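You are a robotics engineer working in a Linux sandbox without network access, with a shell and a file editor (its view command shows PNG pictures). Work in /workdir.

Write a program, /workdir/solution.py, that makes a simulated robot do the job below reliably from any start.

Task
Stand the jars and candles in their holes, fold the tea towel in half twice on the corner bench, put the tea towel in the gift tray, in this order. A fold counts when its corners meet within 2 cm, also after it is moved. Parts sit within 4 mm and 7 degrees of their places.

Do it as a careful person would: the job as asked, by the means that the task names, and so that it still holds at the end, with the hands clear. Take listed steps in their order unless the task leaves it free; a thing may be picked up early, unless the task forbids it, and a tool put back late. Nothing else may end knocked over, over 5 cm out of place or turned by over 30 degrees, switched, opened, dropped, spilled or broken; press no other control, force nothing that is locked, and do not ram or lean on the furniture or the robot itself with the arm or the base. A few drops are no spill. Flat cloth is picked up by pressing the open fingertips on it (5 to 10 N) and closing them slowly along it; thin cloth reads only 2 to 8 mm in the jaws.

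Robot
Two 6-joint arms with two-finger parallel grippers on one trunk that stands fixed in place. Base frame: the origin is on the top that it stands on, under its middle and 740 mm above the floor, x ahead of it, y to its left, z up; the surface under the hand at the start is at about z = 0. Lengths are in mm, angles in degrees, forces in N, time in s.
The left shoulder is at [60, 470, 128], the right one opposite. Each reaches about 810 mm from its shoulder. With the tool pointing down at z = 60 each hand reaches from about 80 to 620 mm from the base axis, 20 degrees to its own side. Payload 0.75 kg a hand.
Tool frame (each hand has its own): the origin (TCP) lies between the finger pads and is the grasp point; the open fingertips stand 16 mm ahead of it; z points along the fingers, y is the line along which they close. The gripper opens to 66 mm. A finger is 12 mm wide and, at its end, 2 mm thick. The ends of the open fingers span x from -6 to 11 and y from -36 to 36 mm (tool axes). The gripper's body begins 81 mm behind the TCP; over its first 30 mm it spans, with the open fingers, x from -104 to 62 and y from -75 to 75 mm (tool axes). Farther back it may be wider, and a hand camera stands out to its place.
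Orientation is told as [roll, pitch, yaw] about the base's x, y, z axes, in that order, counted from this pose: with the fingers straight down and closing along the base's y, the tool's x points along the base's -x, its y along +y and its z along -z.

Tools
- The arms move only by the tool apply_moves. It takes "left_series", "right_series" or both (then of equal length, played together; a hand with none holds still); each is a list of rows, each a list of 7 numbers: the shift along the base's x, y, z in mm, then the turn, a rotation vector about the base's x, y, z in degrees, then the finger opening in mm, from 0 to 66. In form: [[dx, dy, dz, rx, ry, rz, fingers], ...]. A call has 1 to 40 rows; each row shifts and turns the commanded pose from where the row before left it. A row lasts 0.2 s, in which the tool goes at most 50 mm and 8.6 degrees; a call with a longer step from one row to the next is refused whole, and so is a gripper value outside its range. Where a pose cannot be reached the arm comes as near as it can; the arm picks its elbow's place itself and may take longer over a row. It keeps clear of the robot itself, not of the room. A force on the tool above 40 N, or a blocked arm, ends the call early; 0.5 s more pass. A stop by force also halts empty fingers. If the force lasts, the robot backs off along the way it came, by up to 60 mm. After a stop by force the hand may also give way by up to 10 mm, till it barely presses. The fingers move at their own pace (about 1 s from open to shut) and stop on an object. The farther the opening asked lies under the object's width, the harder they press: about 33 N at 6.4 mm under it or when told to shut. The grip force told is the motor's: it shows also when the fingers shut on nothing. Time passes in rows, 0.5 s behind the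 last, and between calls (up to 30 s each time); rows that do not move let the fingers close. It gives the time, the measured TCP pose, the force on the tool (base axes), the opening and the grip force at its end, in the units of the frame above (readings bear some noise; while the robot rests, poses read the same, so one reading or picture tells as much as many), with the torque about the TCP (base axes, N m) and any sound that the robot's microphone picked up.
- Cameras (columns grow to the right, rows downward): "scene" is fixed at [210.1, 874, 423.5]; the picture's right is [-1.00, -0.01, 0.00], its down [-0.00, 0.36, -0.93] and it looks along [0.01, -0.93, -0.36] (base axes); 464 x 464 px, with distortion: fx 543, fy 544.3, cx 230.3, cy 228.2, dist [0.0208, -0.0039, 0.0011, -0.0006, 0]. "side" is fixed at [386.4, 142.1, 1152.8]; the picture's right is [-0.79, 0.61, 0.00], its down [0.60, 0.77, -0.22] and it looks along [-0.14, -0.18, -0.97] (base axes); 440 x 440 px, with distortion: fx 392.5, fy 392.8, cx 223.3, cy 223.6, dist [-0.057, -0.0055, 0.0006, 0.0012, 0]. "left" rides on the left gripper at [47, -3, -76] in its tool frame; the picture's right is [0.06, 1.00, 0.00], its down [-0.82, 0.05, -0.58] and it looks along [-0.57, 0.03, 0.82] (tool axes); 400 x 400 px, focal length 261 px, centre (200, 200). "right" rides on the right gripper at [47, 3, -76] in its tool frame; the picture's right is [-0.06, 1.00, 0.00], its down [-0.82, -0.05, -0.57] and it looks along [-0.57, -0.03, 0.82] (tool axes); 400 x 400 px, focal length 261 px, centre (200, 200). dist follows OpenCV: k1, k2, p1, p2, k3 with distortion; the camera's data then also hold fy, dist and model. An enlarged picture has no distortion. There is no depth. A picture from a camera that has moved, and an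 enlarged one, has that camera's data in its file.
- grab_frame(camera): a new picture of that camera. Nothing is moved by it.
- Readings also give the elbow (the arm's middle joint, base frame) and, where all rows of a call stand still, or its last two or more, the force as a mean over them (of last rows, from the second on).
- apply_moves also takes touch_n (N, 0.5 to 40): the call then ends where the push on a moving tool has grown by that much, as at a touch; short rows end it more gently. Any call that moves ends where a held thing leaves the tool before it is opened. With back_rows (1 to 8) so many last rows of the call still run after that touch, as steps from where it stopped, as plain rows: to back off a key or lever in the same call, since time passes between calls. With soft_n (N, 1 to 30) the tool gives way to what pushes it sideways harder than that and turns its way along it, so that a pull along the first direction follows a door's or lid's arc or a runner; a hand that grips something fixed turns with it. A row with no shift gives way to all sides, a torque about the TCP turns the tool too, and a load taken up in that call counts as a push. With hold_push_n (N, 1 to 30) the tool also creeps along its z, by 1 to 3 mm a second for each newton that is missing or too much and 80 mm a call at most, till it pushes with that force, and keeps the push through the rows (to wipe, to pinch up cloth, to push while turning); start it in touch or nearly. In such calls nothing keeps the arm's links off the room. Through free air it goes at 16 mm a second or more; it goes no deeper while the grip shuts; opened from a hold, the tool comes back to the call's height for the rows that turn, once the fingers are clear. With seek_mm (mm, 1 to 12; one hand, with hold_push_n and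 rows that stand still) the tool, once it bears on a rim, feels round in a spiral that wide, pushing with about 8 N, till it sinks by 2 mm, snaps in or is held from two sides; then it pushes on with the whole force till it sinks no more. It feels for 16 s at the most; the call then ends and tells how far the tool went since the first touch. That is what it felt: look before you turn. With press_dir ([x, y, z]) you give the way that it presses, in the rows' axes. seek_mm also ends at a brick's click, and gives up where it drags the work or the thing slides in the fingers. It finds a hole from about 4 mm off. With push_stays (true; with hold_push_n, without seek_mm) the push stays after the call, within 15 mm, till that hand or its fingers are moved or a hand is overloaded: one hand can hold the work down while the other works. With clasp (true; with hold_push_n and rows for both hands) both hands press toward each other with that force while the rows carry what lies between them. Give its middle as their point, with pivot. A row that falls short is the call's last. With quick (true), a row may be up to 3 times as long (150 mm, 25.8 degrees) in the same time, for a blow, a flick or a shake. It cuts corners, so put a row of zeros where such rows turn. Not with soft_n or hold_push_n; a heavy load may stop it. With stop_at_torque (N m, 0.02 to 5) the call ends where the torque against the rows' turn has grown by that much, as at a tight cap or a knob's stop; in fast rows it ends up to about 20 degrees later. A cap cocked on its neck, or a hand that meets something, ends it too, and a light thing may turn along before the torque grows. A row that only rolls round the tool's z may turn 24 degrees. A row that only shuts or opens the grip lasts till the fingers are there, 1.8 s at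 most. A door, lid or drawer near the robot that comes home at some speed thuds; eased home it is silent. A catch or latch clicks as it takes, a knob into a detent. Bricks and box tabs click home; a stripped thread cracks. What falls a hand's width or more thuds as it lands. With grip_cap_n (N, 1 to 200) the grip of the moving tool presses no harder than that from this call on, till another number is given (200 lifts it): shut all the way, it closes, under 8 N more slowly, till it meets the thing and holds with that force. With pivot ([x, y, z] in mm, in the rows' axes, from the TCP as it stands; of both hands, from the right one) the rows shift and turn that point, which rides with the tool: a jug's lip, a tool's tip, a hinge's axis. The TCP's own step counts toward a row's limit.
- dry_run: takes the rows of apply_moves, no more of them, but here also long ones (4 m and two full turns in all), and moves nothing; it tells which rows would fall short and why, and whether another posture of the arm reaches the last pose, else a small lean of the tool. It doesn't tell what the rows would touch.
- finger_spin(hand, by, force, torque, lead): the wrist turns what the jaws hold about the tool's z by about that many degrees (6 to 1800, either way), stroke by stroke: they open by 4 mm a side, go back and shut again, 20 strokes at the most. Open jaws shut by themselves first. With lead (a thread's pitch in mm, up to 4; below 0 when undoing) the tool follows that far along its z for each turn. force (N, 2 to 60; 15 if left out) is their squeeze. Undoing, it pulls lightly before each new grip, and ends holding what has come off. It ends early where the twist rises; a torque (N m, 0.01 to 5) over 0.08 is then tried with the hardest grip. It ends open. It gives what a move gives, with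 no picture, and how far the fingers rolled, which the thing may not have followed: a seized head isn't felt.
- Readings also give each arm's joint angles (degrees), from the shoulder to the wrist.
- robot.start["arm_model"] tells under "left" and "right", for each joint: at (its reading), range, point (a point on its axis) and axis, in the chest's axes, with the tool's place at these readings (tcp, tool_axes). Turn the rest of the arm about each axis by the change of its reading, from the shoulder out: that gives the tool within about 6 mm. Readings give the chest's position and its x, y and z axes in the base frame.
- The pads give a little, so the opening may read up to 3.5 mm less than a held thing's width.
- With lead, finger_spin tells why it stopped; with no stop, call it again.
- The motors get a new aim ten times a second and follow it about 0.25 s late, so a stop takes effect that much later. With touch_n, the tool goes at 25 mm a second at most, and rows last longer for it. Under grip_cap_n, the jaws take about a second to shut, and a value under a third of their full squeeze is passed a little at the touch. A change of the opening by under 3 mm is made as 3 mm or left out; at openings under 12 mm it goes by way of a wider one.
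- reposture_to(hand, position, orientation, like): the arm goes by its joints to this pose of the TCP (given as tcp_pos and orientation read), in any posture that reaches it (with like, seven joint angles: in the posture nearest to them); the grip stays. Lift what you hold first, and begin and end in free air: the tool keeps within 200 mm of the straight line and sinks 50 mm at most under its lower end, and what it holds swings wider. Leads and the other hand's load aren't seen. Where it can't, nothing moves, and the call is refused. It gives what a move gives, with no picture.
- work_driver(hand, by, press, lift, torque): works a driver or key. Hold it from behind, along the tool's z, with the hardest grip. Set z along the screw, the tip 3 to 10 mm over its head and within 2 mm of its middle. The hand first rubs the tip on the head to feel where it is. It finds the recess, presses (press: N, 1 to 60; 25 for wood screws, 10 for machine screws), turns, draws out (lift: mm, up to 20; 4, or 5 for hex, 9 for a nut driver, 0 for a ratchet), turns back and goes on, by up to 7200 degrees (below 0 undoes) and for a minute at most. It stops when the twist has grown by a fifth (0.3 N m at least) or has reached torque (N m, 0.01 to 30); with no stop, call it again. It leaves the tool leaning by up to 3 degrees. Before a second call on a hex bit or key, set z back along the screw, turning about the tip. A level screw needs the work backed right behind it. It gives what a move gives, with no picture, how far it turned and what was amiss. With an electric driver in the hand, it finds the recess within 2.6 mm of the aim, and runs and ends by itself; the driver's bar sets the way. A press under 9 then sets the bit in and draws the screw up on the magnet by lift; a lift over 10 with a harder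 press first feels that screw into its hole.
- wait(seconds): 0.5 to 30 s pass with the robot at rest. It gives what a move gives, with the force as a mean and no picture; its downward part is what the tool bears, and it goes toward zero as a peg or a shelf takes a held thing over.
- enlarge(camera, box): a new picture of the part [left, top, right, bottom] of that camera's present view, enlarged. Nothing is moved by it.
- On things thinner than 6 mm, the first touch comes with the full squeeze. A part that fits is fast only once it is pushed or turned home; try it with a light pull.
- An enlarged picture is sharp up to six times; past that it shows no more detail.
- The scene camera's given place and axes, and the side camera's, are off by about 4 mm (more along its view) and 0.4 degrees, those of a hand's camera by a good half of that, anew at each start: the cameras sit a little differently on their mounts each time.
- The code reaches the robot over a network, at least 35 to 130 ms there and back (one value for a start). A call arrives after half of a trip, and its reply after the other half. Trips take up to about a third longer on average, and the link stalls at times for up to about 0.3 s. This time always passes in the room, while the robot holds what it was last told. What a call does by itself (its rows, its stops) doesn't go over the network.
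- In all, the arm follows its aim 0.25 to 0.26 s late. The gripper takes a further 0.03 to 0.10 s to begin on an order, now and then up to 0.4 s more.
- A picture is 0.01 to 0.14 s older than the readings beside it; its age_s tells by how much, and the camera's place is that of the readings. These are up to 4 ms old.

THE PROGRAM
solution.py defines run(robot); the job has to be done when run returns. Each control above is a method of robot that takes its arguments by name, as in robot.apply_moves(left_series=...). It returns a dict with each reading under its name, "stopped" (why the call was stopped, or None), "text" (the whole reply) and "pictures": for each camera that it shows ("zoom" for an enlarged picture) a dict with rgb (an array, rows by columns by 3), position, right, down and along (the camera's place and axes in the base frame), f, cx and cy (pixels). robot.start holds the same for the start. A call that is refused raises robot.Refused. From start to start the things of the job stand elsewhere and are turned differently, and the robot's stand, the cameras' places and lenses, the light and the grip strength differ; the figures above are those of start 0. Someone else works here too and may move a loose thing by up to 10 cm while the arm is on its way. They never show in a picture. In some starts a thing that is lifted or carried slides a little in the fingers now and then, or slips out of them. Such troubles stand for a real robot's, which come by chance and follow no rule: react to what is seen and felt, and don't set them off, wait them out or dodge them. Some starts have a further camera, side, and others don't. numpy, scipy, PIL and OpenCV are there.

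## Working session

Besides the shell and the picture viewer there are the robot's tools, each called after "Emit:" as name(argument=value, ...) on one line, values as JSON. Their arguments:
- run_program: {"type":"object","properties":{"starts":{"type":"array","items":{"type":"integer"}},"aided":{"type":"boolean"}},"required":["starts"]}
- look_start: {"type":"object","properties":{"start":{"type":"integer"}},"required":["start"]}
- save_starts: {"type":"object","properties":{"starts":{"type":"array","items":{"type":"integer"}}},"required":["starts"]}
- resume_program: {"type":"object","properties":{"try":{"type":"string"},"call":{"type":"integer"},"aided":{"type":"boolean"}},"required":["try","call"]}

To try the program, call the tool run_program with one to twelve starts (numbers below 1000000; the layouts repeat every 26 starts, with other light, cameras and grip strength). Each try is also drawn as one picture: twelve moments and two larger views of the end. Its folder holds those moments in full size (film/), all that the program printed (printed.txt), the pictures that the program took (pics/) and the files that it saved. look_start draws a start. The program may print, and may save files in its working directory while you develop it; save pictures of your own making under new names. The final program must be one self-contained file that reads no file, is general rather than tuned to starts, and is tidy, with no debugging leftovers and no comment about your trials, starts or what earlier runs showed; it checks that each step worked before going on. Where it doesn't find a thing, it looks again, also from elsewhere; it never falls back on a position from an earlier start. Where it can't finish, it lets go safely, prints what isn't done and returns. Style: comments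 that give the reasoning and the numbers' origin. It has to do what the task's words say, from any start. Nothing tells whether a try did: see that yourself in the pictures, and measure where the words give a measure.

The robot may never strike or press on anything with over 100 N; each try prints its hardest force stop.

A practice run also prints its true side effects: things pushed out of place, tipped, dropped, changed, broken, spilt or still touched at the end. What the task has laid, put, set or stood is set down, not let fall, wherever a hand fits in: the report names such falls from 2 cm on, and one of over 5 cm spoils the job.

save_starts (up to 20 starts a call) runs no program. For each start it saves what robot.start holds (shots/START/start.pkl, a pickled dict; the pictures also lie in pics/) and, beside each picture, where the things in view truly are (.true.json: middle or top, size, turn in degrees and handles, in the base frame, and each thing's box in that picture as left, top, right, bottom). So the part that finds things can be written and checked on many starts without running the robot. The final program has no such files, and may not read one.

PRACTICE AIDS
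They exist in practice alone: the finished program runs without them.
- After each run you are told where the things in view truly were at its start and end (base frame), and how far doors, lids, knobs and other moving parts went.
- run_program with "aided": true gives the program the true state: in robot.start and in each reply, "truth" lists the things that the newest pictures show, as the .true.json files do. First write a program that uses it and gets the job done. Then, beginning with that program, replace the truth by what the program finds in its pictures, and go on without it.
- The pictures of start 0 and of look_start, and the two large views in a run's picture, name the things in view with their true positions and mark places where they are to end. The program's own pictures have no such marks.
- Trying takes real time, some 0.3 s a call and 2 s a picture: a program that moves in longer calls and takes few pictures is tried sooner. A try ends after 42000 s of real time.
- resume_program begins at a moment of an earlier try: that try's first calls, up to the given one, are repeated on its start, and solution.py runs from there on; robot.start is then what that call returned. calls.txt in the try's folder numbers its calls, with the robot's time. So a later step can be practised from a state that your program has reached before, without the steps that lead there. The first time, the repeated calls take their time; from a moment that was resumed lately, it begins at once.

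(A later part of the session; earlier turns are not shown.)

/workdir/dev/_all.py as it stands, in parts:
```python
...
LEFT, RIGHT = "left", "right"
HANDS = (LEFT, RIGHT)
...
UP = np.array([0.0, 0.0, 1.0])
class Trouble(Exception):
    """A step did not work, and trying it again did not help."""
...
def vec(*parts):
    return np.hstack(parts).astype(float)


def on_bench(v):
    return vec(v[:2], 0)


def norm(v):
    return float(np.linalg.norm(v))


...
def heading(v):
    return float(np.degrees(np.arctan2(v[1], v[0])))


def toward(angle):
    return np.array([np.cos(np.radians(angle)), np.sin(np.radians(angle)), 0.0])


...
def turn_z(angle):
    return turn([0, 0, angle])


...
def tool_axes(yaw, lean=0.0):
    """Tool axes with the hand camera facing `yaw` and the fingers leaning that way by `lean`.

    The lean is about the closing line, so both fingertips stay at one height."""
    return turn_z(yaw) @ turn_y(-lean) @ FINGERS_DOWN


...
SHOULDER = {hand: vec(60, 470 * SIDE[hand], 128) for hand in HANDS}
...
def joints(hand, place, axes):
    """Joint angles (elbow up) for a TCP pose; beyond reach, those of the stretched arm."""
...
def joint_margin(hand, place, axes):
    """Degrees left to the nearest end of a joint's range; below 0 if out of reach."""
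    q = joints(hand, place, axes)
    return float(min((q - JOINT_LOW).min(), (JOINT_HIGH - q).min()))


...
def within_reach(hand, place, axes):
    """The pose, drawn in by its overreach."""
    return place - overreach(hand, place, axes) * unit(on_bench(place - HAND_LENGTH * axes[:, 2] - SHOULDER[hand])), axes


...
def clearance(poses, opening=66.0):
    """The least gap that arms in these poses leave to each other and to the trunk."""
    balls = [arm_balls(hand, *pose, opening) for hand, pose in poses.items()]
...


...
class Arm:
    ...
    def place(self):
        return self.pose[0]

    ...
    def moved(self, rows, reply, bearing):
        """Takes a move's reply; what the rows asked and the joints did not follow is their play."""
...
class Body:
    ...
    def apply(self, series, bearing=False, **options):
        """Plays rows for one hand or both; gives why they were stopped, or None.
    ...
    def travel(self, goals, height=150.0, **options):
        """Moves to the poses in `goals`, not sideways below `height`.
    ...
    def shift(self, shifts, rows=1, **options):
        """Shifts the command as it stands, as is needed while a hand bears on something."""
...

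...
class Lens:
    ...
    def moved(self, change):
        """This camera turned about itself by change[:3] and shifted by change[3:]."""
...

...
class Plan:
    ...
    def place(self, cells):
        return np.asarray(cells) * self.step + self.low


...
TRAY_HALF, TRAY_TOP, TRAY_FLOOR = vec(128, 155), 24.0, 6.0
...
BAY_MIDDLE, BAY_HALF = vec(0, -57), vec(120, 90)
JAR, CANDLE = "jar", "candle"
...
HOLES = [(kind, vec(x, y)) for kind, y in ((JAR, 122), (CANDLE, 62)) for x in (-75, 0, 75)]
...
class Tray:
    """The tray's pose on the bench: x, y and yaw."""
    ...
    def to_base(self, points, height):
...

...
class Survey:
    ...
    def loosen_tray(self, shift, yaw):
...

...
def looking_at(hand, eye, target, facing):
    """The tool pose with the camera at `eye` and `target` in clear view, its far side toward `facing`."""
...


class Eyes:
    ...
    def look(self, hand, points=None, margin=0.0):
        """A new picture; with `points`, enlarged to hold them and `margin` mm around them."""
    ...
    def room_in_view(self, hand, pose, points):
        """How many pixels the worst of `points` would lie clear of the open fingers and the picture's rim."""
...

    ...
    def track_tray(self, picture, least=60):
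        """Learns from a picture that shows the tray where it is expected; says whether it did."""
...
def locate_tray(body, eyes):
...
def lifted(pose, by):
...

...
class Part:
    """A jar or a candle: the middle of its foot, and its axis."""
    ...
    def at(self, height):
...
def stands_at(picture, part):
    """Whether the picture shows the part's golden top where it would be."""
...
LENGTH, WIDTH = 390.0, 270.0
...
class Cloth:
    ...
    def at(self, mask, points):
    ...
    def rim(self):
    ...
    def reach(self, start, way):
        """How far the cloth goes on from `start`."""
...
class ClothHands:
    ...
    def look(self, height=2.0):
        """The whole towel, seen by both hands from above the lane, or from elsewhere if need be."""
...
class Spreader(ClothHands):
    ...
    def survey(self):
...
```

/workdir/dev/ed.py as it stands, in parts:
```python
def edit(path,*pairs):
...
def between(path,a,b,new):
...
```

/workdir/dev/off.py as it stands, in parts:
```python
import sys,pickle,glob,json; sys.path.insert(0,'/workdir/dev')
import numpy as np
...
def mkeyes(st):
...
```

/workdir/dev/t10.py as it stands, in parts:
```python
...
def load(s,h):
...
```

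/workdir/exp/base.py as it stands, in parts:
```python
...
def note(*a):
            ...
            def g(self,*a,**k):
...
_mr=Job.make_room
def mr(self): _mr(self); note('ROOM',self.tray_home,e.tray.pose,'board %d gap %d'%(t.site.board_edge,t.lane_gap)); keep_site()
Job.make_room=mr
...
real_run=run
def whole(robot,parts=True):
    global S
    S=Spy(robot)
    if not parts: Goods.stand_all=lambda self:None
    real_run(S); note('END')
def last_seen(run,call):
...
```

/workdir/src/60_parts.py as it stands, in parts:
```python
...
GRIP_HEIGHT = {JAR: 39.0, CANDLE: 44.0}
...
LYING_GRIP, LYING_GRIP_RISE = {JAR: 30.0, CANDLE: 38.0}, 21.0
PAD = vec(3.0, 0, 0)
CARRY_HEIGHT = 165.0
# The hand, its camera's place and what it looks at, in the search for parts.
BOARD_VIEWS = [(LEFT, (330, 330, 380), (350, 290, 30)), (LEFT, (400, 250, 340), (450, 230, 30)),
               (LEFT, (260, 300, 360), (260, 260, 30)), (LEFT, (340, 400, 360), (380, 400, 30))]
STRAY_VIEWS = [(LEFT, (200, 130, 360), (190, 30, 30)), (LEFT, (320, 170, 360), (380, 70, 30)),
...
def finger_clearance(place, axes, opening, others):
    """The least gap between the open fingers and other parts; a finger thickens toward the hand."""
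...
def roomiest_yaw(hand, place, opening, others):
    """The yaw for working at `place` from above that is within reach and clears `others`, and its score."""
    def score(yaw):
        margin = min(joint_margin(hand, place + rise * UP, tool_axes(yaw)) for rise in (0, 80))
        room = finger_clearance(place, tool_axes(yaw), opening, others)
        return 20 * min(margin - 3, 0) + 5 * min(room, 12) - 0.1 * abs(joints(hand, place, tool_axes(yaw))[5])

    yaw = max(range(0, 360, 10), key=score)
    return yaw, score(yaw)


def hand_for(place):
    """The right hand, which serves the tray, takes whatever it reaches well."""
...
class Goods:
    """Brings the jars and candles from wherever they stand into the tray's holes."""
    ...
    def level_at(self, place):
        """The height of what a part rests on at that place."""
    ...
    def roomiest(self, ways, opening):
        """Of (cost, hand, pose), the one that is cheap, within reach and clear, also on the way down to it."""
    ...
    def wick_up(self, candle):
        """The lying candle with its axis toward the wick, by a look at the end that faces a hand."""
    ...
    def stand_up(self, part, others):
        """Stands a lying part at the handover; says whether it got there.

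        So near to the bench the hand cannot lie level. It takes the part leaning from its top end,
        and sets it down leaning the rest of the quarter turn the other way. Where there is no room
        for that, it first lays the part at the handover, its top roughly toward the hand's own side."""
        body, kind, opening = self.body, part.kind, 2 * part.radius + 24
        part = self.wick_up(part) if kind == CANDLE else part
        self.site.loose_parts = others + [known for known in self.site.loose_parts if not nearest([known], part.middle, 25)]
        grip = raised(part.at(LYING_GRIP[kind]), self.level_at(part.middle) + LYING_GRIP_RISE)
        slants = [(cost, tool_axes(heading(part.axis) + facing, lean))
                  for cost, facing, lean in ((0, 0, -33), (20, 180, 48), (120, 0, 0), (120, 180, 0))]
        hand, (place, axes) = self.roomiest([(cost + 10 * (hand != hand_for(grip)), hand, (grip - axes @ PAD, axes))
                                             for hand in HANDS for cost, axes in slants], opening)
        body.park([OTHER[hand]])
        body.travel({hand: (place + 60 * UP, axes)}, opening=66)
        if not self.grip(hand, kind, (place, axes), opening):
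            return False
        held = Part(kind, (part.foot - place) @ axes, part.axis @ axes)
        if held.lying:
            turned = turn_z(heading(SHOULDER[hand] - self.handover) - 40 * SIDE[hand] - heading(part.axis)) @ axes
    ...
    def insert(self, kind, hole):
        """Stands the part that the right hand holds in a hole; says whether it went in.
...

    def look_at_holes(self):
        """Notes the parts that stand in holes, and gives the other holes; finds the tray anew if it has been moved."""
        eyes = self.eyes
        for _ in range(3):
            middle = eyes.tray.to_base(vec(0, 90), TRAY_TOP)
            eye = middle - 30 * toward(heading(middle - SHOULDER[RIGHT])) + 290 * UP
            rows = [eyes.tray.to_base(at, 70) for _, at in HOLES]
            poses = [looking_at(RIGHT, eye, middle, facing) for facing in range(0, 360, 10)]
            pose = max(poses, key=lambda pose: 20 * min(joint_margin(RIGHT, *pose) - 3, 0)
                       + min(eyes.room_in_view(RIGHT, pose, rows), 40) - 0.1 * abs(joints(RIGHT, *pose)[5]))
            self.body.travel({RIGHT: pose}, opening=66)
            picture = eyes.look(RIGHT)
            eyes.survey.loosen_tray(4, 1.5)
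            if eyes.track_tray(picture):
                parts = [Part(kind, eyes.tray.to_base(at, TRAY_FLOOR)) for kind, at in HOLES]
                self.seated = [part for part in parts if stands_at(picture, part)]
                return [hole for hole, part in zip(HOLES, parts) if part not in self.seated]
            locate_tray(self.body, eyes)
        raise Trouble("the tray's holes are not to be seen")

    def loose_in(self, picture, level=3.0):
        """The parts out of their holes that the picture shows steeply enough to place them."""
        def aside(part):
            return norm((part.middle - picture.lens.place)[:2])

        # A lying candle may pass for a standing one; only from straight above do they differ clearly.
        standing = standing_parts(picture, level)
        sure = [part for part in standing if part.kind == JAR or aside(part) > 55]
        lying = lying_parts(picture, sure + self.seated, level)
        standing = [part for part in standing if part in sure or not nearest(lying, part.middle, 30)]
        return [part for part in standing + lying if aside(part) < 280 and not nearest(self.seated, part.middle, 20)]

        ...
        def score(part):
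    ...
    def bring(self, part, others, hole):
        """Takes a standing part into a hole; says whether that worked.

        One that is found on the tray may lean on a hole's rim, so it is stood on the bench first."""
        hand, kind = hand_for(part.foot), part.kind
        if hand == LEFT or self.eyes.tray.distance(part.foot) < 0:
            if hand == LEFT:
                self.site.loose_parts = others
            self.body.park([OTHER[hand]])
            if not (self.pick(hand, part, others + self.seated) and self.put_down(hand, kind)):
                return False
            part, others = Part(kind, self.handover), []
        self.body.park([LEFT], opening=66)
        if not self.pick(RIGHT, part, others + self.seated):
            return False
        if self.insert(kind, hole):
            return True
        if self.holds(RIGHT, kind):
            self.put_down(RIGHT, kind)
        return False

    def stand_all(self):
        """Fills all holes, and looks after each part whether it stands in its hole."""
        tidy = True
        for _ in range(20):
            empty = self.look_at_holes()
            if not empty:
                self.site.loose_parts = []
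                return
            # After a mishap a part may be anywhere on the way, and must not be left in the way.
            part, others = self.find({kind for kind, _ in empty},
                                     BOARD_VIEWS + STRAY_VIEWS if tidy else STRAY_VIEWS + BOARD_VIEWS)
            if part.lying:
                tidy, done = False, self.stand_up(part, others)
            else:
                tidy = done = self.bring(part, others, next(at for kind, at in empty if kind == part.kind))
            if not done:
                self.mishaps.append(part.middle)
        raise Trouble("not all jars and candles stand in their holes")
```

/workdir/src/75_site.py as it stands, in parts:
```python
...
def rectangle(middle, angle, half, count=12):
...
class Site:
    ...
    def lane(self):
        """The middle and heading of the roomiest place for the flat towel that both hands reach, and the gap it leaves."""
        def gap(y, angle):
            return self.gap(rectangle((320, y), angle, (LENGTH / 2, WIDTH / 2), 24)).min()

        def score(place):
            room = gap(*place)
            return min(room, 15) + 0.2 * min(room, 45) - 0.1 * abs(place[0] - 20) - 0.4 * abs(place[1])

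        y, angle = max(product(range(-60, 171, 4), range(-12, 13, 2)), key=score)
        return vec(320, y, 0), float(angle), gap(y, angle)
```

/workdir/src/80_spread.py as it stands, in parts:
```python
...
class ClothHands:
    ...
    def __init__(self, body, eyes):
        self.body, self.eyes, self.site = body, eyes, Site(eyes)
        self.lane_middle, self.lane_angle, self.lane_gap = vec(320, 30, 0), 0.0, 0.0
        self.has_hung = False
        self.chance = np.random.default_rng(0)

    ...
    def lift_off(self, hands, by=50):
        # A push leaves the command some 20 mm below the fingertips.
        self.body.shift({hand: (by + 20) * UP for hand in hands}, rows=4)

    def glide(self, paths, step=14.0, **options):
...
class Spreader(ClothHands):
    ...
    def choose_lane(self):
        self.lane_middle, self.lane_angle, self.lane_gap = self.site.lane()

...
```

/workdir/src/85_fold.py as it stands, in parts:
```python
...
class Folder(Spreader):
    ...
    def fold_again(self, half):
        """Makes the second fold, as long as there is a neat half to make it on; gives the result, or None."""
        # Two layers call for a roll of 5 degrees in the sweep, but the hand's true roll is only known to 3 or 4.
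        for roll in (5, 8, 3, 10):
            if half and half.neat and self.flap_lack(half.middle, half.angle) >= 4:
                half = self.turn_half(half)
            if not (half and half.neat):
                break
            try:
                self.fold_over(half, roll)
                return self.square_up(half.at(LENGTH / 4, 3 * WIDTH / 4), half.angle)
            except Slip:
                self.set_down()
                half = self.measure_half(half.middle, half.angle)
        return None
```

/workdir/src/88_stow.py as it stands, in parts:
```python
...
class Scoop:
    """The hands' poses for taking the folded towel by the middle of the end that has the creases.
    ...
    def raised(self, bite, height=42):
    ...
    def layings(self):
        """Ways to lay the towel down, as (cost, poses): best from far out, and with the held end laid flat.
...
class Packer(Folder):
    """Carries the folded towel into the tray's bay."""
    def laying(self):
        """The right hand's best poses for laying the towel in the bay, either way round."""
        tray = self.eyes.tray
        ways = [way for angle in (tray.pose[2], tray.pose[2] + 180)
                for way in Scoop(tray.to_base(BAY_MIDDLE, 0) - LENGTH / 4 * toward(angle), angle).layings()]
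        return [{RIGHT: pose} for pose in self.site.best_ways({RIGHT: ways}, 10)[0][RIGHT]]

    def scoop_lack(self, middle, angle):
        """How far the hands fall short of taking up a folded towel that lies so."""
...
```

```bash
cd /workdir; cat > /tmp/e.py <<'EOF'
import sys; sys.path.insert(0,'/workdir/dev')
from ed import *
P='/workdir/src/60_parts.py'
edit(P,('''that is within reach and clears `others`, and its score."""''','''that is within reach and has most room, and its score."""'''),
('''        room = finger_clearance(place, tool_axes(yaw), opening, others)
''','''        pose = place, tool_axes(yaw)
        room = min(finger_clearance(*pose, opening, others), clearance({hand: pose}, opening))
'''),
('''CARRY_HEIGHT = 165.0
''','''CARRY_HEIGHT = 165.0
# Nearer to the trunk's axis than this, there is no room for an upright hand.
NEAR_TRUNK = 115.0
'''),
('''        """Stands a lying part at the handover; says whether it got there.

        So near to the bench the hand cannot lie level. It takes the part leaning from its top end,
        and sets it down leaning the rest of the quarter turn the other way. Where there is no room
        for that, it first lays the part at the handover, its top roughly toward the hand's own side."""
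        body, kind, opening = self.body, part.kind, 2 * part.radius + 24
        part = self.wick_up(part) if kind == CANDLE else part
''','''        """Stands a part that lies, or stands by the trunk, at the handover; says whether it got there.

        So near to the bench the hand cannot lie level. It takes a lying part leaning from its top end,
        and sets it down leaning the rest of the quarter turn the other way. Where there is no room
        for that, it first lays the part at the handover, its top roughly toward the hand's own side."""
        body, kind, opening = self.body, part.kind, 2 * part.radius + 24
'''),
('''        grip = raised(part.at(LYING_GRIP[kind]), self.level_at(part.middle) + LYING_GRIP_RISE)
        slants = [(cost, tool_axes(heading(part.axis) + facing, lean))
                  for cost, facing, lean in ((0, 0, -33), (20, 180, 48), (120, 0, 0), (120, 180, 0))]
''','''        if part.lying:
            part = self.wick_up(part) if kind == CANDLE else part
            grip = raised(part.at(LYING_GRIP[kind]), self.level_at(part.middle) + LYING_GRIP_RISE)
            slants = [(cost, tool_axes(heading(part.axis) + facing, lean))
                      for cost, facing, lean in ((0, 0, -33), (20, 180, 48), (120, 0, 0), (120, 180, 0))]
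        else:
            part = Part(kind, on_bench(part.foot))
            grip = part.at(GRIP_HEIGHT[kind])
            slants = [(abs(aside), tool_axes(heading(-part.foot) + aside, 25)) for aside in range(-90, 91, 15)]
'''),
('''            if part.lying:
                tidy, done''','''            if part.lying or norm(part.foot) < NEAR_TRUNK:
                tidy, done'''),
('''        if self.insert(kind, hole):
            return True
''','''        if self.insert(kind, hole):
            self.seated.append(Part(kind, self.eyes.tray.to_base(hole, TRAY_FLOOR)))
            return True
'''))
between(P,'    def look_at_holes(self):','    def loose_in(self','''    def look_at_holes(self):
        """Notes the parts that stand in holes, and gives the other holes.

        Looks again, from another height, if a part is missed; finds the tray anew if it has been moved."""
        eyes = self.eyes
        for height in (290, 350, 320, 290):
            middle = eyes.tray.to_base(vec(0, 90), TRAY_TOP)
            eye = middle - 30 * toward(heading(middle - SHOULDER[RIGHT])) + height * UP
            tops = [eyes.tray.to_base(at, 70) for _, at in HOLES]
            poses = [looking_at(RIGHT, eye, middle - short * toward(facing), facing)
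                     for short in (0, 40) for facing in range(0, 360, 10)]
            pose = max(poses, key=lambda pose: 20 * min(joint_margin(RIGHT, *pose) - 3, 0)
                       + min(eyes.room_in_view(RIGHT, pose, tops), 40) - 0.1 * abs(joints(RIGHT, *pose)[5]))
            self.body.travel({RIGHT: pose}, opening=66)
            picture = eyes.look(RIGHT)
            eyes.survey.loosen_tray(4, 1.5)
            if not eyes.track_tray(picture):
                locate_tray(self.body, eyes)
                continue
            parts = [Part(kind, eyes.tray.to_base(at, TRAY_FLOOR)) for kind, at in HOLES]
            expected, self.seated = len(self.seated), [part for part in parts if stands_at(picture, part)]
            if len(self.seated) >= expected:
                return [hole for hole, part in zip(HOLES, parts) if part not in self.seated]
        raise Trouble("the tray's holes are not to be seen")

''')
edit('/workdir/src/88_stow.py',('''        """The right hand's best poses for laying the towel in the bay, either way round."""
        tray = self.eyes.tray
        ways = [way for angle in (tray.pose[2], tray.pose[2] + 180)
                for way in Scoop(tray.to_base(BAY_MIDDLE, 0) - LENGTH / 4 * toward(angle), angle).layings()]
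''','''        """The right hand's best poses for laying the towel in the bay, either way round.

        The open corners tend to land 4 mm far out, and must not come to lie on the rim."""
        tray = self.eyes.tray
        ways = [way for angle in (tray.pose[2], tray.pose[2] + 180)
                for way in Scoop(tray.to_base(BAY_MIDDLE, 0) + turn_z(angle) @ vec(-LENGTH / 4, 4, 0), angle).layings()]
'''))
edit('/workdir/src/85_fold.py',('for roll in (5, 8, 3, 10):','for roll in (5, 3.5, 7.5, 2, 10):'))
EOF
cat dev/ed.py; python3 /tmp/e.py; cat > dev/t127.py <<'EOF'
import sys; sys.path.insert(0,'/workdir/dev')
from off import *
run='162_start108'
b,e=mkeyes(0)
e.mount,e.tint,e.survey.covariance,tp,terms=pickle.load(open(f'/workdir/runs/{run}/cal.pkl','rb'))[:5]
e.survey.tray=Tray(tp); t=Packer(b,e); g=Goods(b,e,t.site)
for x,y in ((70,0),(85,9),(70,40),(75,70),(80,-40),(100,30),(115,0),(100,60),(90,90),(120,-40),(130,0),(170,40)):
    p=Part(JAR,vec(x,y,0)); h=hand_for(p.foot); yaw,sc=roomiest_yaw(h,p.at(39),58,[])
    grip=p.at(39); slants = [(abs(aside), tool_axes(heading(-p.foot) + aside, 25)) for aside in range(-90, 91, 15)]
    hand,(pl,ax)=g.roomiest([(cost + 10 * (hand != hand_for(grip)), hand, (grip - axes @ PAD, axes)) for hand in HANDS for cost, axes in slants], 62)
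    route=b.route(hand,lifted((pl,ax),60),150,0)
    print((x,y),h,yaw,'clear %.0f'%clearance({h:(p.at(39),tool_axes(yaw))},58),'| lean',hand,'%.0f'%heading(ax[:,2]),'clear %.0f margin %.0f'%(clearance({hand:(pl,ax)},62),joint_margin(hand,pl,ax)),'route %.0f'%min(clearance({hand:q},62) for q in route))
for tp in ((325,-365,107),(394,-377,329),(350,-330,180),(380,-350,50),(330,-300,-122),(390,-350,88)):
    tray=Tray(vec(tp)); o=[]
    for height in (290,350):
        middle = tray.to_base(vec(0, 90), TRAY_TOP); eye = middle - 30 * toward(heading(middle - SHOULDER[RIGHT])) + height * UP
        tops = [tray.to_base(at, 70) for _, at in HOLES]
        for shorts in ((0,),(0,40)):
            poses = [looking_at(RIGHT, eye, middle - short * toward(facing), facing) for short in shorts for facing in range(0, 360, 10)]
            pose = max(poses, key=lambda pose: 20 * min(joint_margin(RIGHT, *pose) - 3, 0)+ min(e.room_in_view(RIGHT, pose, tops), 40) - 0.1 * abs(joints(RIGHT, *pose)[5]))
            o.append((int(e.room_in_view(RIGHT,pose,tops)),int(joint_margin(RIGHT,*pose))))
    print(tp,o)
EOF
python3 dev/t127.py
```

```text
def edit(path,*pairs):
    s=open(path).read()
    for a,b in pairs:
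        assert a in s,(path,a[:60]); s=s.replace(a,b)
    open(path,'w').write(s)
def between(path,a,b,new):
    s=open(path).read(); i=s.index(a); j=s.index(b,i) if b else len(s); open(path,'w').write(s[:i]+new+s[j:])
(70, 0) right 30 clear -18 | lean right 150 clear -2 margin 36 route -2
(85, 9) right 40 clear -5 | lean right 171 clear 7 margin 35 route 20
(70, 40) right 60 clear -11 | lean right 180 clear 5 margin 28 route 8
(75, 70) right 80 clear 8 | lean left -137 clear 17 margin 30 route 34
(80, -40) right 10 clear -3 | lean right 153 clear 7 margin 38 route 25
(100, 30) right 50 clear 9 | lean right -163 clear 22 margin 24 route 40
(115, 0) right 40 clear 16 | lean right -180 clear 33 margin 33 route 51
(100, 60) right 70 clear 18 | lean left -149 clear 33 margin 40 route 50
(90, 90) right 90 clear 21 | lean left -135 clear 41 margin 30 route 56
(120, -40) right 130 clear 14 | lean right 162 clear 44 margin 44 route 60
(130, 0) right 50 clear 19 | lean right -180 clear 48 margin 33 route 65
(170, 40) right 80 clear 46 | lean right -167 clear 84 margin 18 route 107
(325, -365, 107) [(11, 3), (29, 4), (30, 2), (39, 4)]
(394, -377, 329) [(43, 13), (43, 13), (48, 6), (48, 6)]
(350, -330, 180) [(48, 17), (47, 11), (54, 5), (54, 5)]
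(380, -350, 50) [(46, 17), (41, 11), (48, 4), (48, 4)]
(330, -300, -122) [(39, 14), (39, 14), (54, 3), (54, 3)]
(390, -350, 88) [(50, 16), (41, 16), (40, 9), (40, 9)]
```

```bash
cd /workdir; cat > /tmp/e.py <<'EOF'
import sys; sys.path.insert(0,'/workdir/dev')
from ed import *
edit('/workdir/src/80_spread.py',('''        # A push leaves the command some 20 mm below the fingertips.
        self.body.shift({hand: (by + 20) * UP for hand in hands}, rows=4)
''','''        """Raises the fingertips, after taking back the 20 mm by which a push leaves the command below them."""
        rows = {}
        for hand in hands:
            arm = self.body.arm[hand]
            rest = within_reach(hand, *lifted(arm.pose, by))[0] - arm.place - 15 * UP
            rows[hand] = [vec(step, 0, 0, 0, arm.asked_opening).tolist()
                          for step in (20 * UP, 15 * UP, rest / 2, rest / 2)]
        self.body.apply(rows)
'''),
('self.lane_middle, self.lane_angle, self.lane_gap = vec(320, 30, 0), 0.0, 0.0','self.lane_middle, self.lane_angle = vec(320, 30, 0), 0.0'),
('self.lane_middle, self.lane_angle, self.lane_gap = self.site.lane()','self.lane_middle, self.lane_angle = self.site.lane()'))
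edit('/workdir/src/75_site.py',('''        """The middle and heading of the roomiest place for the flat towel that both hands reach, and the gap it leaves."""
        def gap(y, angle):
            return self.gap(rectangle((320, y), angle, (LENGTH / 2, WIDTH / 2), 24)).min()

        def score(place):
            room = gap(*place)
            return min(room, 15) + 0.2 * min(room, 45) - 0.1 * abs(place[0] - 20) - 0.4 * abs(place[1])

        y, angle = max(product(range(-60, 171, 4), range(-12, 13, 2)), key=score)
        return vec(320, y, 0), float(angle), gap(y, angle)
''','''        """The middle and heading of the roomiest place for the flat towel that both hands reach."""
        def score(lane):
            middle, angle = lane
            room = self.gap(rectangle(middle, angle, (LENGTH / 2, WIDTH / 2), 24)).min()
            return min(room, 15) + 0.2 * min(room, 45) - 0.1 * abs(middle[1] - 20) - 0.4 * abs(angle)

        return max(((vec(320, y, 0), angle) for y in range(-60, 171, 4) for angle in range(-12, 13, 2)), key=score)
'''))
edit('/workdir/exp/base.py',("'board %d gap %d'%(t.site.board_edge,t.lane_gap)","'board %d'%t.site.board_edge"),("real_run(S); note('END')","real_run(S); import resource; note('END',resource.getrusage(0).ru_maxrss//1000,'MB')"))
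EOF
python3 /tmp/e.py; grep -A1 -E "^#76[3-6] " runs/162_start97/log.txt | cut -c1-260; awk 'length>120{print FILENAME": "FNR": "length}' src/*.py | cut -d: -f1 | uniq -c; cat src/15_bias.py src/40_tray.py; sed -n '140,$p' src/55_parts_sight.py | head -64
```

```text
#763 t=1593.2 apply right_=3 r [345.7, -239.7, 53.8] [0.8, -0.6, -93.4] F[1.1, 0.2, 2.8] o66.1 g0.0
#764 t=1594.9 apply right_=4 touch_=10 r [343.6, -239.9, 31.1] [0.6, -0.7, -93.2] F[1.5, 0.7, 3.7] o66.1 g0.0
#765 t=1598.0 apply right_=12 r [349.4, -109.3, 31.3] [1.1, -1.4, -93.6] F[2.4, 2.8, 1.0] o66.1 g0.1
   TEXT ['stops so far: 1, the hardest at 40 N', 'stopped in row 12 (right hand): the force on the tool passed its limit at 40 N (the readings are from after the stop); the commanded pose is now the measured one']
#766 t=1600.0 apply right_=7 r [353.4, -115.1, 139.4] [1.8, -0.4, -94.0] F[-0.9, -0.3, -3.7] o66.1 g0.1
   TEXT ['stops so far: 1, the hardest at 40 N']
      2 src/10_core.py
      1 src/30_picture.py
      2 src/45_eyes.py
      2 src/55_parts_sight.py
      3 src/60_parts.py
      4 src/70_cloth_sight.py
      3 src/72_stack_sight.py
     10 src/80_spread.py
      6 src/85_fold.py
      5 src/88_stow.py


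# ---------------------------------------------------------------- the arms' hidden errors

def cross_matrix(v):
    return np.cross(np.eye(3), v)


class PoseBias:
    """The difference between where an arm reads its hand and where the hand truly is.

    Each link, and the arm's foot, may sit a little turned and shifted. That gives 63 terms:
    21 that turn the hand, 21 that shift it and 21 that shift it through the links' levers."""

    SPREAD = vec([1.1] * 21, [1.8] * 21, [0.3] * 21)

    def __init__(self, hand):
        self.hand = hand
        self.terms = np.zeros(len(self.SPREAD))

    def effect(self, place, axes):
        """The matrix that takes the terms to the hand's turn and shift at this pose."""
        frames, elbow, wrist, tcp = links(self.hand, joints(self.hand, place, axes))
        frames = [np.eye(3)] + frames
        pivots = [SHOULDER[self.hand]] * 3 + [elbow] + [wrist] * 3
        levers = [np.radians(cross_matrix(pivot - tcp)) @ frame for pivot, frame in zip(pivots, frames)]
        none = np.zeros((3, 21))
        return np.block([[np.hstack(frames), none, none], [none, np.hstack(frames), np.hstack(levers)]])

    def true_pose(self, place, axes):
        error = self.effect(place, axes) @ self.terms
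        return place + error[3:], turn(error[:3]) @ axes

    def read_pose(self, place, axes):
        pose = place, axes
        for _ in range(2):
            error = self.effect(*pose) @ self.terms
            pose = place - error[3:], turn(-error[:3]) @ axes
        return pose


# ---------------------------------------------------------------- the gift tray

# Measured in pictures, in the tray's own frame: x across it, y toward the holes.
TRAY_HALF, TRAY_TOP, TRAY_FLOOR = vec(128, 155), 24.0, 6.0
TRAY_CORNERS = TRAY_HALF * [[1, 1], [1, -1], [-1, -1], [-1, 1]]
BAY_MIDDLE, BAY_HALF = vec(0, -57), vec(120, 90)
JAR, CANDLE = "jar", "candle"
HOLE_RADIUS = {JAR: 19.5, CANDLE: 11.5}
HOLES = [(kind, vec(x, y)) for kind, y in ((JAR, 122), (CANDLE, 62)) for x in (-75, 0, 75)]


def box_sides(middle, half, count):
    """Points along a rectangle's sides and the outward normal at each."""
    points, normals = [], []
    for normal in ((1, 0), (0, 1), (-1, 0), (0, -1)):
        for share in np.linspace(-0.95, 0.95, count):
            points.append(middle + half * (vec(normal) + share * vec(normal[::-1])))
            normals.append(normal)
    return np.array(points), np.array(normals, float)


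def circle(count):
    angles = np.linspace(0, 2 * np.pi, count, endpoint=False)
    return np.stack([np.cos(angles), np.sin(angles)], 1)


def raised(points, height):
    points = np.asarray(points, float)
    return np.concatenate([points[..., :2], np.broadcast_to(height, points.shape[:-1])[..., None]], -1)


class Tray:
    """The tray's pose on the bench: x, y and yaw."""

    def __init__(self, pose):
        self.pose = vec(pose)

    def to_base(self, points, height):
        return raised(points, height) @ turn_z(self.pose[2]).T + vec(self.pose[:2], 0)

    def to_own(self, points):
        return ((raised(points, 0) - vec(self.pose[:2], 0)) @ turn_z(self.pose[2]))[..., :2]

    def distance(self, points, middle=0.0, half=TRAY_HALF):
        """Level distance from the tray's outline, or from another box in it; below 0 inside."""
        return box_distance(self.to_own(points) - middle, half)


def box_distance(points, half):
    beyond = abs(points) - half
    return np.linalg.norm(np.maximum(beyond, 0), axis=-1) + np.minimum(beyond.max(-1), 0)


def search_tray(picture):
    """Rough tray poses, best first: its outline must hold the wood, and its holes be dark."""
    plan = Plan((-80, -860), (800, 300), 4.0)
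    wood = plan.draw(picture.lens, picture.wood, TRAY_TOP)
    bench = plan.draw(picture.lens, picture.bench, TRAY_TOP)
    if wood.sum() * plan.step ** 2 < 12000:
        return []
    light = plan.draw(picture.lens, np.log(picture.light + 5), TRAY_TOP)
    usual = blur(light * wood, 7) / (blur(wood, 7) + 1e-3)
    dark = blur(np.clip(usual - light, -0.1, 0.5) * (wood > 0.9), 1.0)
    reach = 56
    pattern = Plan((-reach * plan.step,) * 2, ((reach + 1) * plan.step,) * 2, plan.step)
    found = []
    for yaw in range(0, 360, 4):
        own = Tray((0, 0, yaw)).to_own(pattern.xy)
        rim = box_distance(own, TRAY_HALF)
        bay = box_distance(own - BAY_MIDDLE, BAY_HALF)
        holes = np.min([np.linalg.norm(own - at, axis=2) - HOLE_RADIUS[kind] for kind, at in HOLES], axis=0)
        shaded = 1.0 * (holes < 0) + 0.5 * ((bay < 0) & (bay > -12)) - 0.25 * ((holes > 3) & (bay > 3) & (rim < 0))
        score = sum(cv2.matchTemplate(image, weight.astype(np.float32), cv2.TM_CCORR)
                    for image, weight in ((wood - bench, rim < 0), (dark, 12 * shaded)))
        _, best, _, cell = cv2.minMaxLoc(score)
        found.append((best, vec(plan.place(vec(cell) + reach), yaw)))
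    found.sort(key=lambda entry: -entry[0])
    distinct = []
    for _, pose in found:
        if all(abs(wrap(pose[2] - other[2])) > 40 for other in distinct):
            distinct.append(pose)
    return distinct[:4]


def fit_tray(picture, tray, spread, spans, start=np.zeros(6)):
    """The camera's turn and shift that lay the tray's outline and holes on the picture's edges.

    Gives that change, its information matrix, the number of points that lie on an edge, and
    their share of those that are in view."""
    ring = circle(32)
    inner = [box_sides(BAY_MIDDLE, BAY_HALF, 20)] + [(at + HOLE_RADIUS[kind] * ring, ring) for kind, at in HOLES]
    outer, outward = box_sides(0, TRAY_HALF, 24)
    # Where the camera faces a side of the tray, the outline against the bench is its foot.
    facing = ((tray.to_own(picture.lens.place) - outer) * outward).sum(1) > 0
    own = np.vstack([outer] + [points for points, _ in inner])
    normals = np.vstack([-outward] + [normals for _, normals in inner])
    is_outer = np.arange(len(own)) < len(outer)
    heights = np.full(len(own), TRAY_TOP)
    heights[:len(outer)][facing] = 0
    points = [tray.to_base(own + step, heights) for step in (0, normals[:, ::-1] * [1, -1], normals)]
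    wood, woodiness = picture.wood, picture.woodiness
    red = blur(picture.rgb[..., 0], 0.6)
    plain = grow(wood, 1) | grow(picture.free & (abs(picture.warmth - 0.1) < 0.15), 2) & picture.free
    in_view = np.zeros(len(own), bool)

    def outline(change):
        lens = picture.lens.moved(change)
        return [lens.pixels(p) for p in points]

    def measure(pixels, across, span):
        offsets, valid = find_edges(red, pixels, across, span, 5)
        offsets[is_outer], valid[is_outer] = find_edges(woodiness, pixels[is_outer], across[is_outer], span, 10)
        before, behind = (pixels + (offsets + step)[:, None] * across for step in (-3, 3))
        clear = (sample(wood, behind) > 0.9) & (np.where(is_outer, sample(plain, before), sample(wood, before)) > 0.9)
        in_view[:] = (sample(wood | picture.bench, pixels - 3 * across) > 0.9) & (
            sample(wood | picture.bench, pixels + 3 * across) > 0.9)
        return offsets, valid & clear

    change, information, on_edge = fit_edges(outline, measure, start, spread, spans)
    return change, information, int(on_edge.sum()), (on_edge & in_view).sum() / max(in_view.sum(), 1)


class Survey:
    """A Kalman filter over both arms' hidden errors and the tray's pose, fed by views of the tray."""

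    # What the model of the arms leaves unexplained in one view: degrees, then mm.
    VIEW_NOISE = np.diag(vec([0.15] * 3, [0.6] * 3) ** 2)

    def __init__(self, body):
        self.bias = {hand: body.arm[hand].bias for hand in HANDS}
        self.tray = None
        self.covariance = np.diag(vec(PoseBias.SPREAD, PoseBias.SPREAD, 0, 0, 0) ** 2)

    def loosen_tray(self, shift, yaw):
        self.covariance[-3:, -3:] += np.diag(vec(shift, shift, yaw) ** 2)

    def restart_tray(self, pose):
        self.tray = Tray(pose)
        self.covariance[-3:], self.covariance[:, -3:] = 0, 0
        self.loosen_tray(60, 20)

    def slopes(self, picture):
        """How the camera's pose, taken relative to the tray, follows the filter's state."""
        size = len(PoseBias.SPREAD)
        effect = self.bias[picture.hand].effect(*picture.read_pose)
        effect[3:] += np.radians(cross_matrix(picture.tool[0] - picture.lens.place)) @ effect[:3]
        slopes = np.zeros((6, len(self.covariance)))
        first = HANDS.index(picture.hand) * size
        slopes[:, first:first + size] = effect
        slopes[3:5, -3:-1] = -np.eye(2)
        slopes[:, -1] = -vec(UP, np.radians(np.cross(UP, picture.lens.place - vec(self.tray.pose[:2], 0))))
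        return slopes

    def doubt(self, picture):
        slopes = self.slopes(picture)
        return slopes @ self.covariance @ slopes.T + self.VIEW_NOISE

    def surprise(self, picture, change, information):
        return float(change @ np.linalg.solve(self.doubt(picture) + self.noise(information), change))

    @staticmethod
    def noise(information):
        # Neighbouring edge points err together, so they are worth less than their number.
        return np.linalg.inv(information / 3 + np.diag(1 / vec([8] * 3, [80] * 3) ** 2))

    def learn(self, picture, change, information):
        slopes = self.slopes(picture)
        gain = self.covariance @ slopes.T @ np.linalg.inv(self.doubt(picture) + self.noise(information))
        self.covariance -= gain @ slopes @ self.covariance
        self.covariance = (self.covariance + self.covariance.T) / 2
        step = gain @ change
        for hand, terms in zip(HANDS, np.split(step[:-3], 2)):
            self.bias[hand].terms += terms
        self.tray.pose += step[-3:]
        middles, axes = raised(tries, near[2]), np.array([toward(angle) for angle in tries[:, 2]])
        aside = np.cross(axes, unit(picture.lens.place - near))
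        aside /= np.linalg.norm(aside, axis=1, keepdims=True)
        scores = sum(weight * sample(image, picture.lens.pixels(np.array(
            [middles + (along - (low + high) / 2) * axes + across * aside for along, across in points]))).mean(0)
            for image, weight, points in marks)
        best = tries[scores.argmax()]
    return Part(kind, vec(best[:2], near[2]) - (low + high) / 2 * toward(best[2]), toward(best[2])), scores.max()


def lying_parts(picture, standing, level=3.0):
    """The parts that lie on their side, among the gold that those `standing` leave unexplained."""
    gold, found = picture.gold, []
    for part in standing:
        gold &= ~grow(part.mask(picture), 2)
    for piece in pieces(gold, 30)[:6]:
        pixel = np.argwhere(piece).mean(0)[::-1]
        part, score = max((lying_part(picture, blur(gold, 1.5), kind, picture.lens.on_level(pixel, level + PART_RADIUS[kind]))
                           for kind in (JAR, CANDLE)), key=lambda match: match[1])
        if score > 0.55 and 0 < part.foot[0] < WALL_X:
            found.append(part)
    return found


def wick_shows(picture, candle):
    """Whether the wick stands out from the wax at that end, which the picture has to show from the front."""
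    candle = fit_part(picture, lambda x: Part(CANDLE, candle.foot + on_bench(x), turn_z(x[2]) @ candle.axis),
                      [5, 5, 5], (12, 8, 5, 3))[0]
    aside = np.cross(UP, candle.axis)
    spots = candle.at(GOLDEN[CANDLE][1]) + Plan((-5, -5), (5.1, 5.1), 0.5).xy @ np.array([aside, UP])
    return sample(picture.gold, picture.lens.pixels(spots)).mean() < 0.96


def outline_match(picture, gold, part):
    """1 where the part's outline has gold inside it and none outside, all the way round."""
    points, along, inward = part.outline(picture.lens.place, 8)
    pixels, ahead, inner = picture.lens.pixels(np.array([points, points + along, points + inward]))
    normals = (ahead - pixels)[:, ::-1] * [1, -1]
    normals *= 4 * np.sign(((inner - pixels) * normals).sum(1))[:, None] / np.linalg.norm(normals, axis=1)[:, None]
    inside, outside = sample(gold, np.array([pixels + normals, pixels - normals]))
    return np.mean(inside - outside)


def held_part(picture, kind, grip_height):
    """The part between the jaws, in tool axes, or None. It may have slid or swung about the pads."""
    place, axes = picture.tool
    gold = blur(picture.gold, 2.5)

    def changed(x):
        axis = turn_y(x[2]) @ -UP
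        return Part(kind, place + axes @ (vec(x[0], 0, x[1]) - grip_height * axis), axes @ axis)

    def score(x):
        return outline_match(picture, gold, changed(x)) - 0.002 * abs(x[2]) - 0.002 * abs(x[1])

    # A lid alone tells too little of the jar's lean, so a jar is taken to hang straight.
    swings = kind == CANDLE
    best = max((vec(x, slid, swung) for x in range(-3, 10, 3) for slid in range(-9, 19, 3)
                for swung in (range(-42, 43, 6) if swings else [0])), key=score)
    best = max((best + (x, slid, swung) for x in range(-2, 3) for slid in (-2, 0, 2)
                for swung in (range(-4, 5, 2) if swings else [0])), key=score)
    if score(best) < 0.45:
        return None
    part, _ = fit_part(picture, lambda x: changed(best + x), [1.5, 2, 2 if swings else 0.2], (4, 3, 2), held=True)
```

```bash
cd /workdir; awk 'length>120{print substr(FILENAME,5,2)":"FNR":"$0}' src/*.py
```

```text
10:128:    """How far the wrist has to come level toward the shoulder for the elbow to be safely bent, 9 mm short of straight."""
10:135:    return place - overreach(hand, place, axes) * unit(on_bench(place - HAND_LENGTH * axes[:, 2] - SHOULDER[hand])), axes
30:77:        warp = np.array([lens.focal * right + lens.centre[0] * along, lens.focal * down + lens.centre[1] * along, along])
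45:32:            self.room[hand] = (ndimage.distance_transform_edt(clear) - ndimage.distance_transform_edt(~clear))[1:-1, 1:-1]
45:113:            best = max((best + (a, b, c) for a in steps for b in steps for c in (-1.5 * step, 0, 1.5 * step)), key=score)
55:136:                 (jam, 0.6, spots([4, 12, 20, 38], [-0.8, -0.4, 0, 0.4, 0.8])), (jam, -0.3, spots([4, 20, 36], [-1.3, 1.3]))]
55:157:        part, score = max((lying_part(picture, blur(gold, 1.5), kind, picture.lens.on_level(pixel, level + PART_RADIUS[kind]))
60:73:        spots = [spot for spot in spots if all(joint_margin(hand, spot + rise * UP, tool_axes(heading(spot - SHOULDER[hand]))) > 3
60:75:        self.handover = max(zip(spots, room(np.array(spots))), key=lambda entry: 5 * min(entry[1], 55) - norm(entry[0] - HANDOVER))[0]
60:171:        self.site.loose_parts = others + [known for known in self.site.loose_parts if not nearest([known], part.middle, 25)]
70:122:        misfit, _, best, _ = cv2.minMaxLoc(cv2.matchTemplate(window(earlier.ink, 100 + within), ink, cv2.TM_SQDIFF, mask=weight))
70:255:        """The trees are red and green by turns; on the face, they point to the left as seen from the end with red corners."""
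70:261:        """How far the layer has moved at that place, by these trees as seen anew; None if none is near one of its own."""
70:271:        turned = weights @ (np.cross(levers, shifts)[:, 2] + 25 ** 2 * np.radians(turns)) / (weights @ (levers ** 2).sum(1) + 25 ** 2)
72:27:        self.miss = np.hypot(edge[1] - edge[-1] - WIDTH, 2 * max(0, *(self.crease[side] - end[side] - LENGTH / 2 - 3 for side in vs)))
72:62:        """The top layer's edge 35 mm from its corner, the way out from there, and how far the lower layers stand out."""
72:72:        return spot + STRIPE_INSET * out, out, np.median([self.cloth.reach(spot + k * along, out) for k in (-6, 0, 6)]) - STRIPE_INSET
80:58:        poses = [looking_at(hand, middle + back * toward(heading(SHOULDER[hand] - middle)) + height * UP, middle, facing)
80:61:                   + 40 * -pose[1][2, 2] + min(self.eyes.room_in_view(hand, pose, points), 25) - 0.05 * abs(joints(hand, *pose)[5]))
80:129:            poses = [tip_at(place, tool_axes(along, lean)) for place, along in zip(track, yaw + share * turned * np.ones(len(track)))]
80:183:        return [(abs(lean - 12) + 3 * deeper, [tip_at(edge + (GRIP_INSET + deeper) * inward, tool_axes(heading(inward), lean))])
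80:257:        return spots[(spots @ direction + 30 * cloth.stripes()[inside] + 20 * np.minimum(self.room(spots) - 28, 0)).argmax()]
80:289:        return any(self.drag(tracks) for tracks in choices if max(norm(way[-1] - way[0]) for way in tracks.values()) > 35)
80:354:                layer.ear = 25 * np.sqrt(2) - cloth.reach(layer.at(25, side * (WIDTH / 2 - 25)), unit(side * layer.v - layer.u))
80:371:        steps = ((14, 50, 0), (14, 7, 0), (40, 50, 20), (100, 65, 50), (155, 30, 50), (100, 65, 50), (35, 45, 50), (8, 18, 50))
80:372:        ways = [(abs(lean), [tipped(hand, corner + along * inward + height * UP, heading(inward), roll, [lean], 0, facing)
80:406:                    {RIGHT: self.track(self.press_spot(cloth, corners, unit(nearest_hole - cloth.middle)), self.in_lane(0, 10))}]):
85:109:        laying = lambda middle: [pose(middle + along * toward(self.lane_angle) + height * UP, roll) for along, height, roll in (
85:152:        """Turns the half so that a stripe faces the robot, at a place where the hands can fold it; gives it, or None."""
85:153:        poses = [(vec(x, y, 0), angle) for x in range(270, 371, 10) for y in range(-20, 221, 10) for angle in range(-30, 31, 5)]
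85:154:        costs = [self.site.crowding(middle, angle, HALF_SIZE + [0, 15]) + 0.03 * abs(angle - 5) + 0.01 * norm(middle - [315, 60, 0])
85:173:        """Narrows the jaws step by step, so that the finger on that side stays where it is; gives why it stopped, or None."""
85:174:        rows = [vec(way * (before - after) / 2, 0, 0, 0, after).tolist() for before, after in zip(openings, openings[1:])]
88:44:        return [self.right(*step) for step in ((32, 22, 46), (42, 36, 40), (58, 68, 35), (75, 100, 30), (75, 165, 25), (50, 270, 20))]
88:56:            poses = [self.right(min(along, hem - 0.6 * roll), height, roll)[RIGHT] for (along, height), roll in zip(self.LAYING, rolls)]
88:81:        poses = [(vec(x, y, 0), angle) for x in range(300, 441, 10) for y in range(-60, 121, 10) for angle in range(-100, -39, 5)]
88:82:        costs = [self.site.crowding(middle, angle, QUARTER_SIZE + 10) + 0.03 * abs(angle + 90) + 0.01 * norm(middle - quarter.middle)
88:101:        body.travel({LEFT: lifted(by_corner(quarter.corner).at_corner(bite, opening)[LEFT], 70)}, opening=66, height=120)
```

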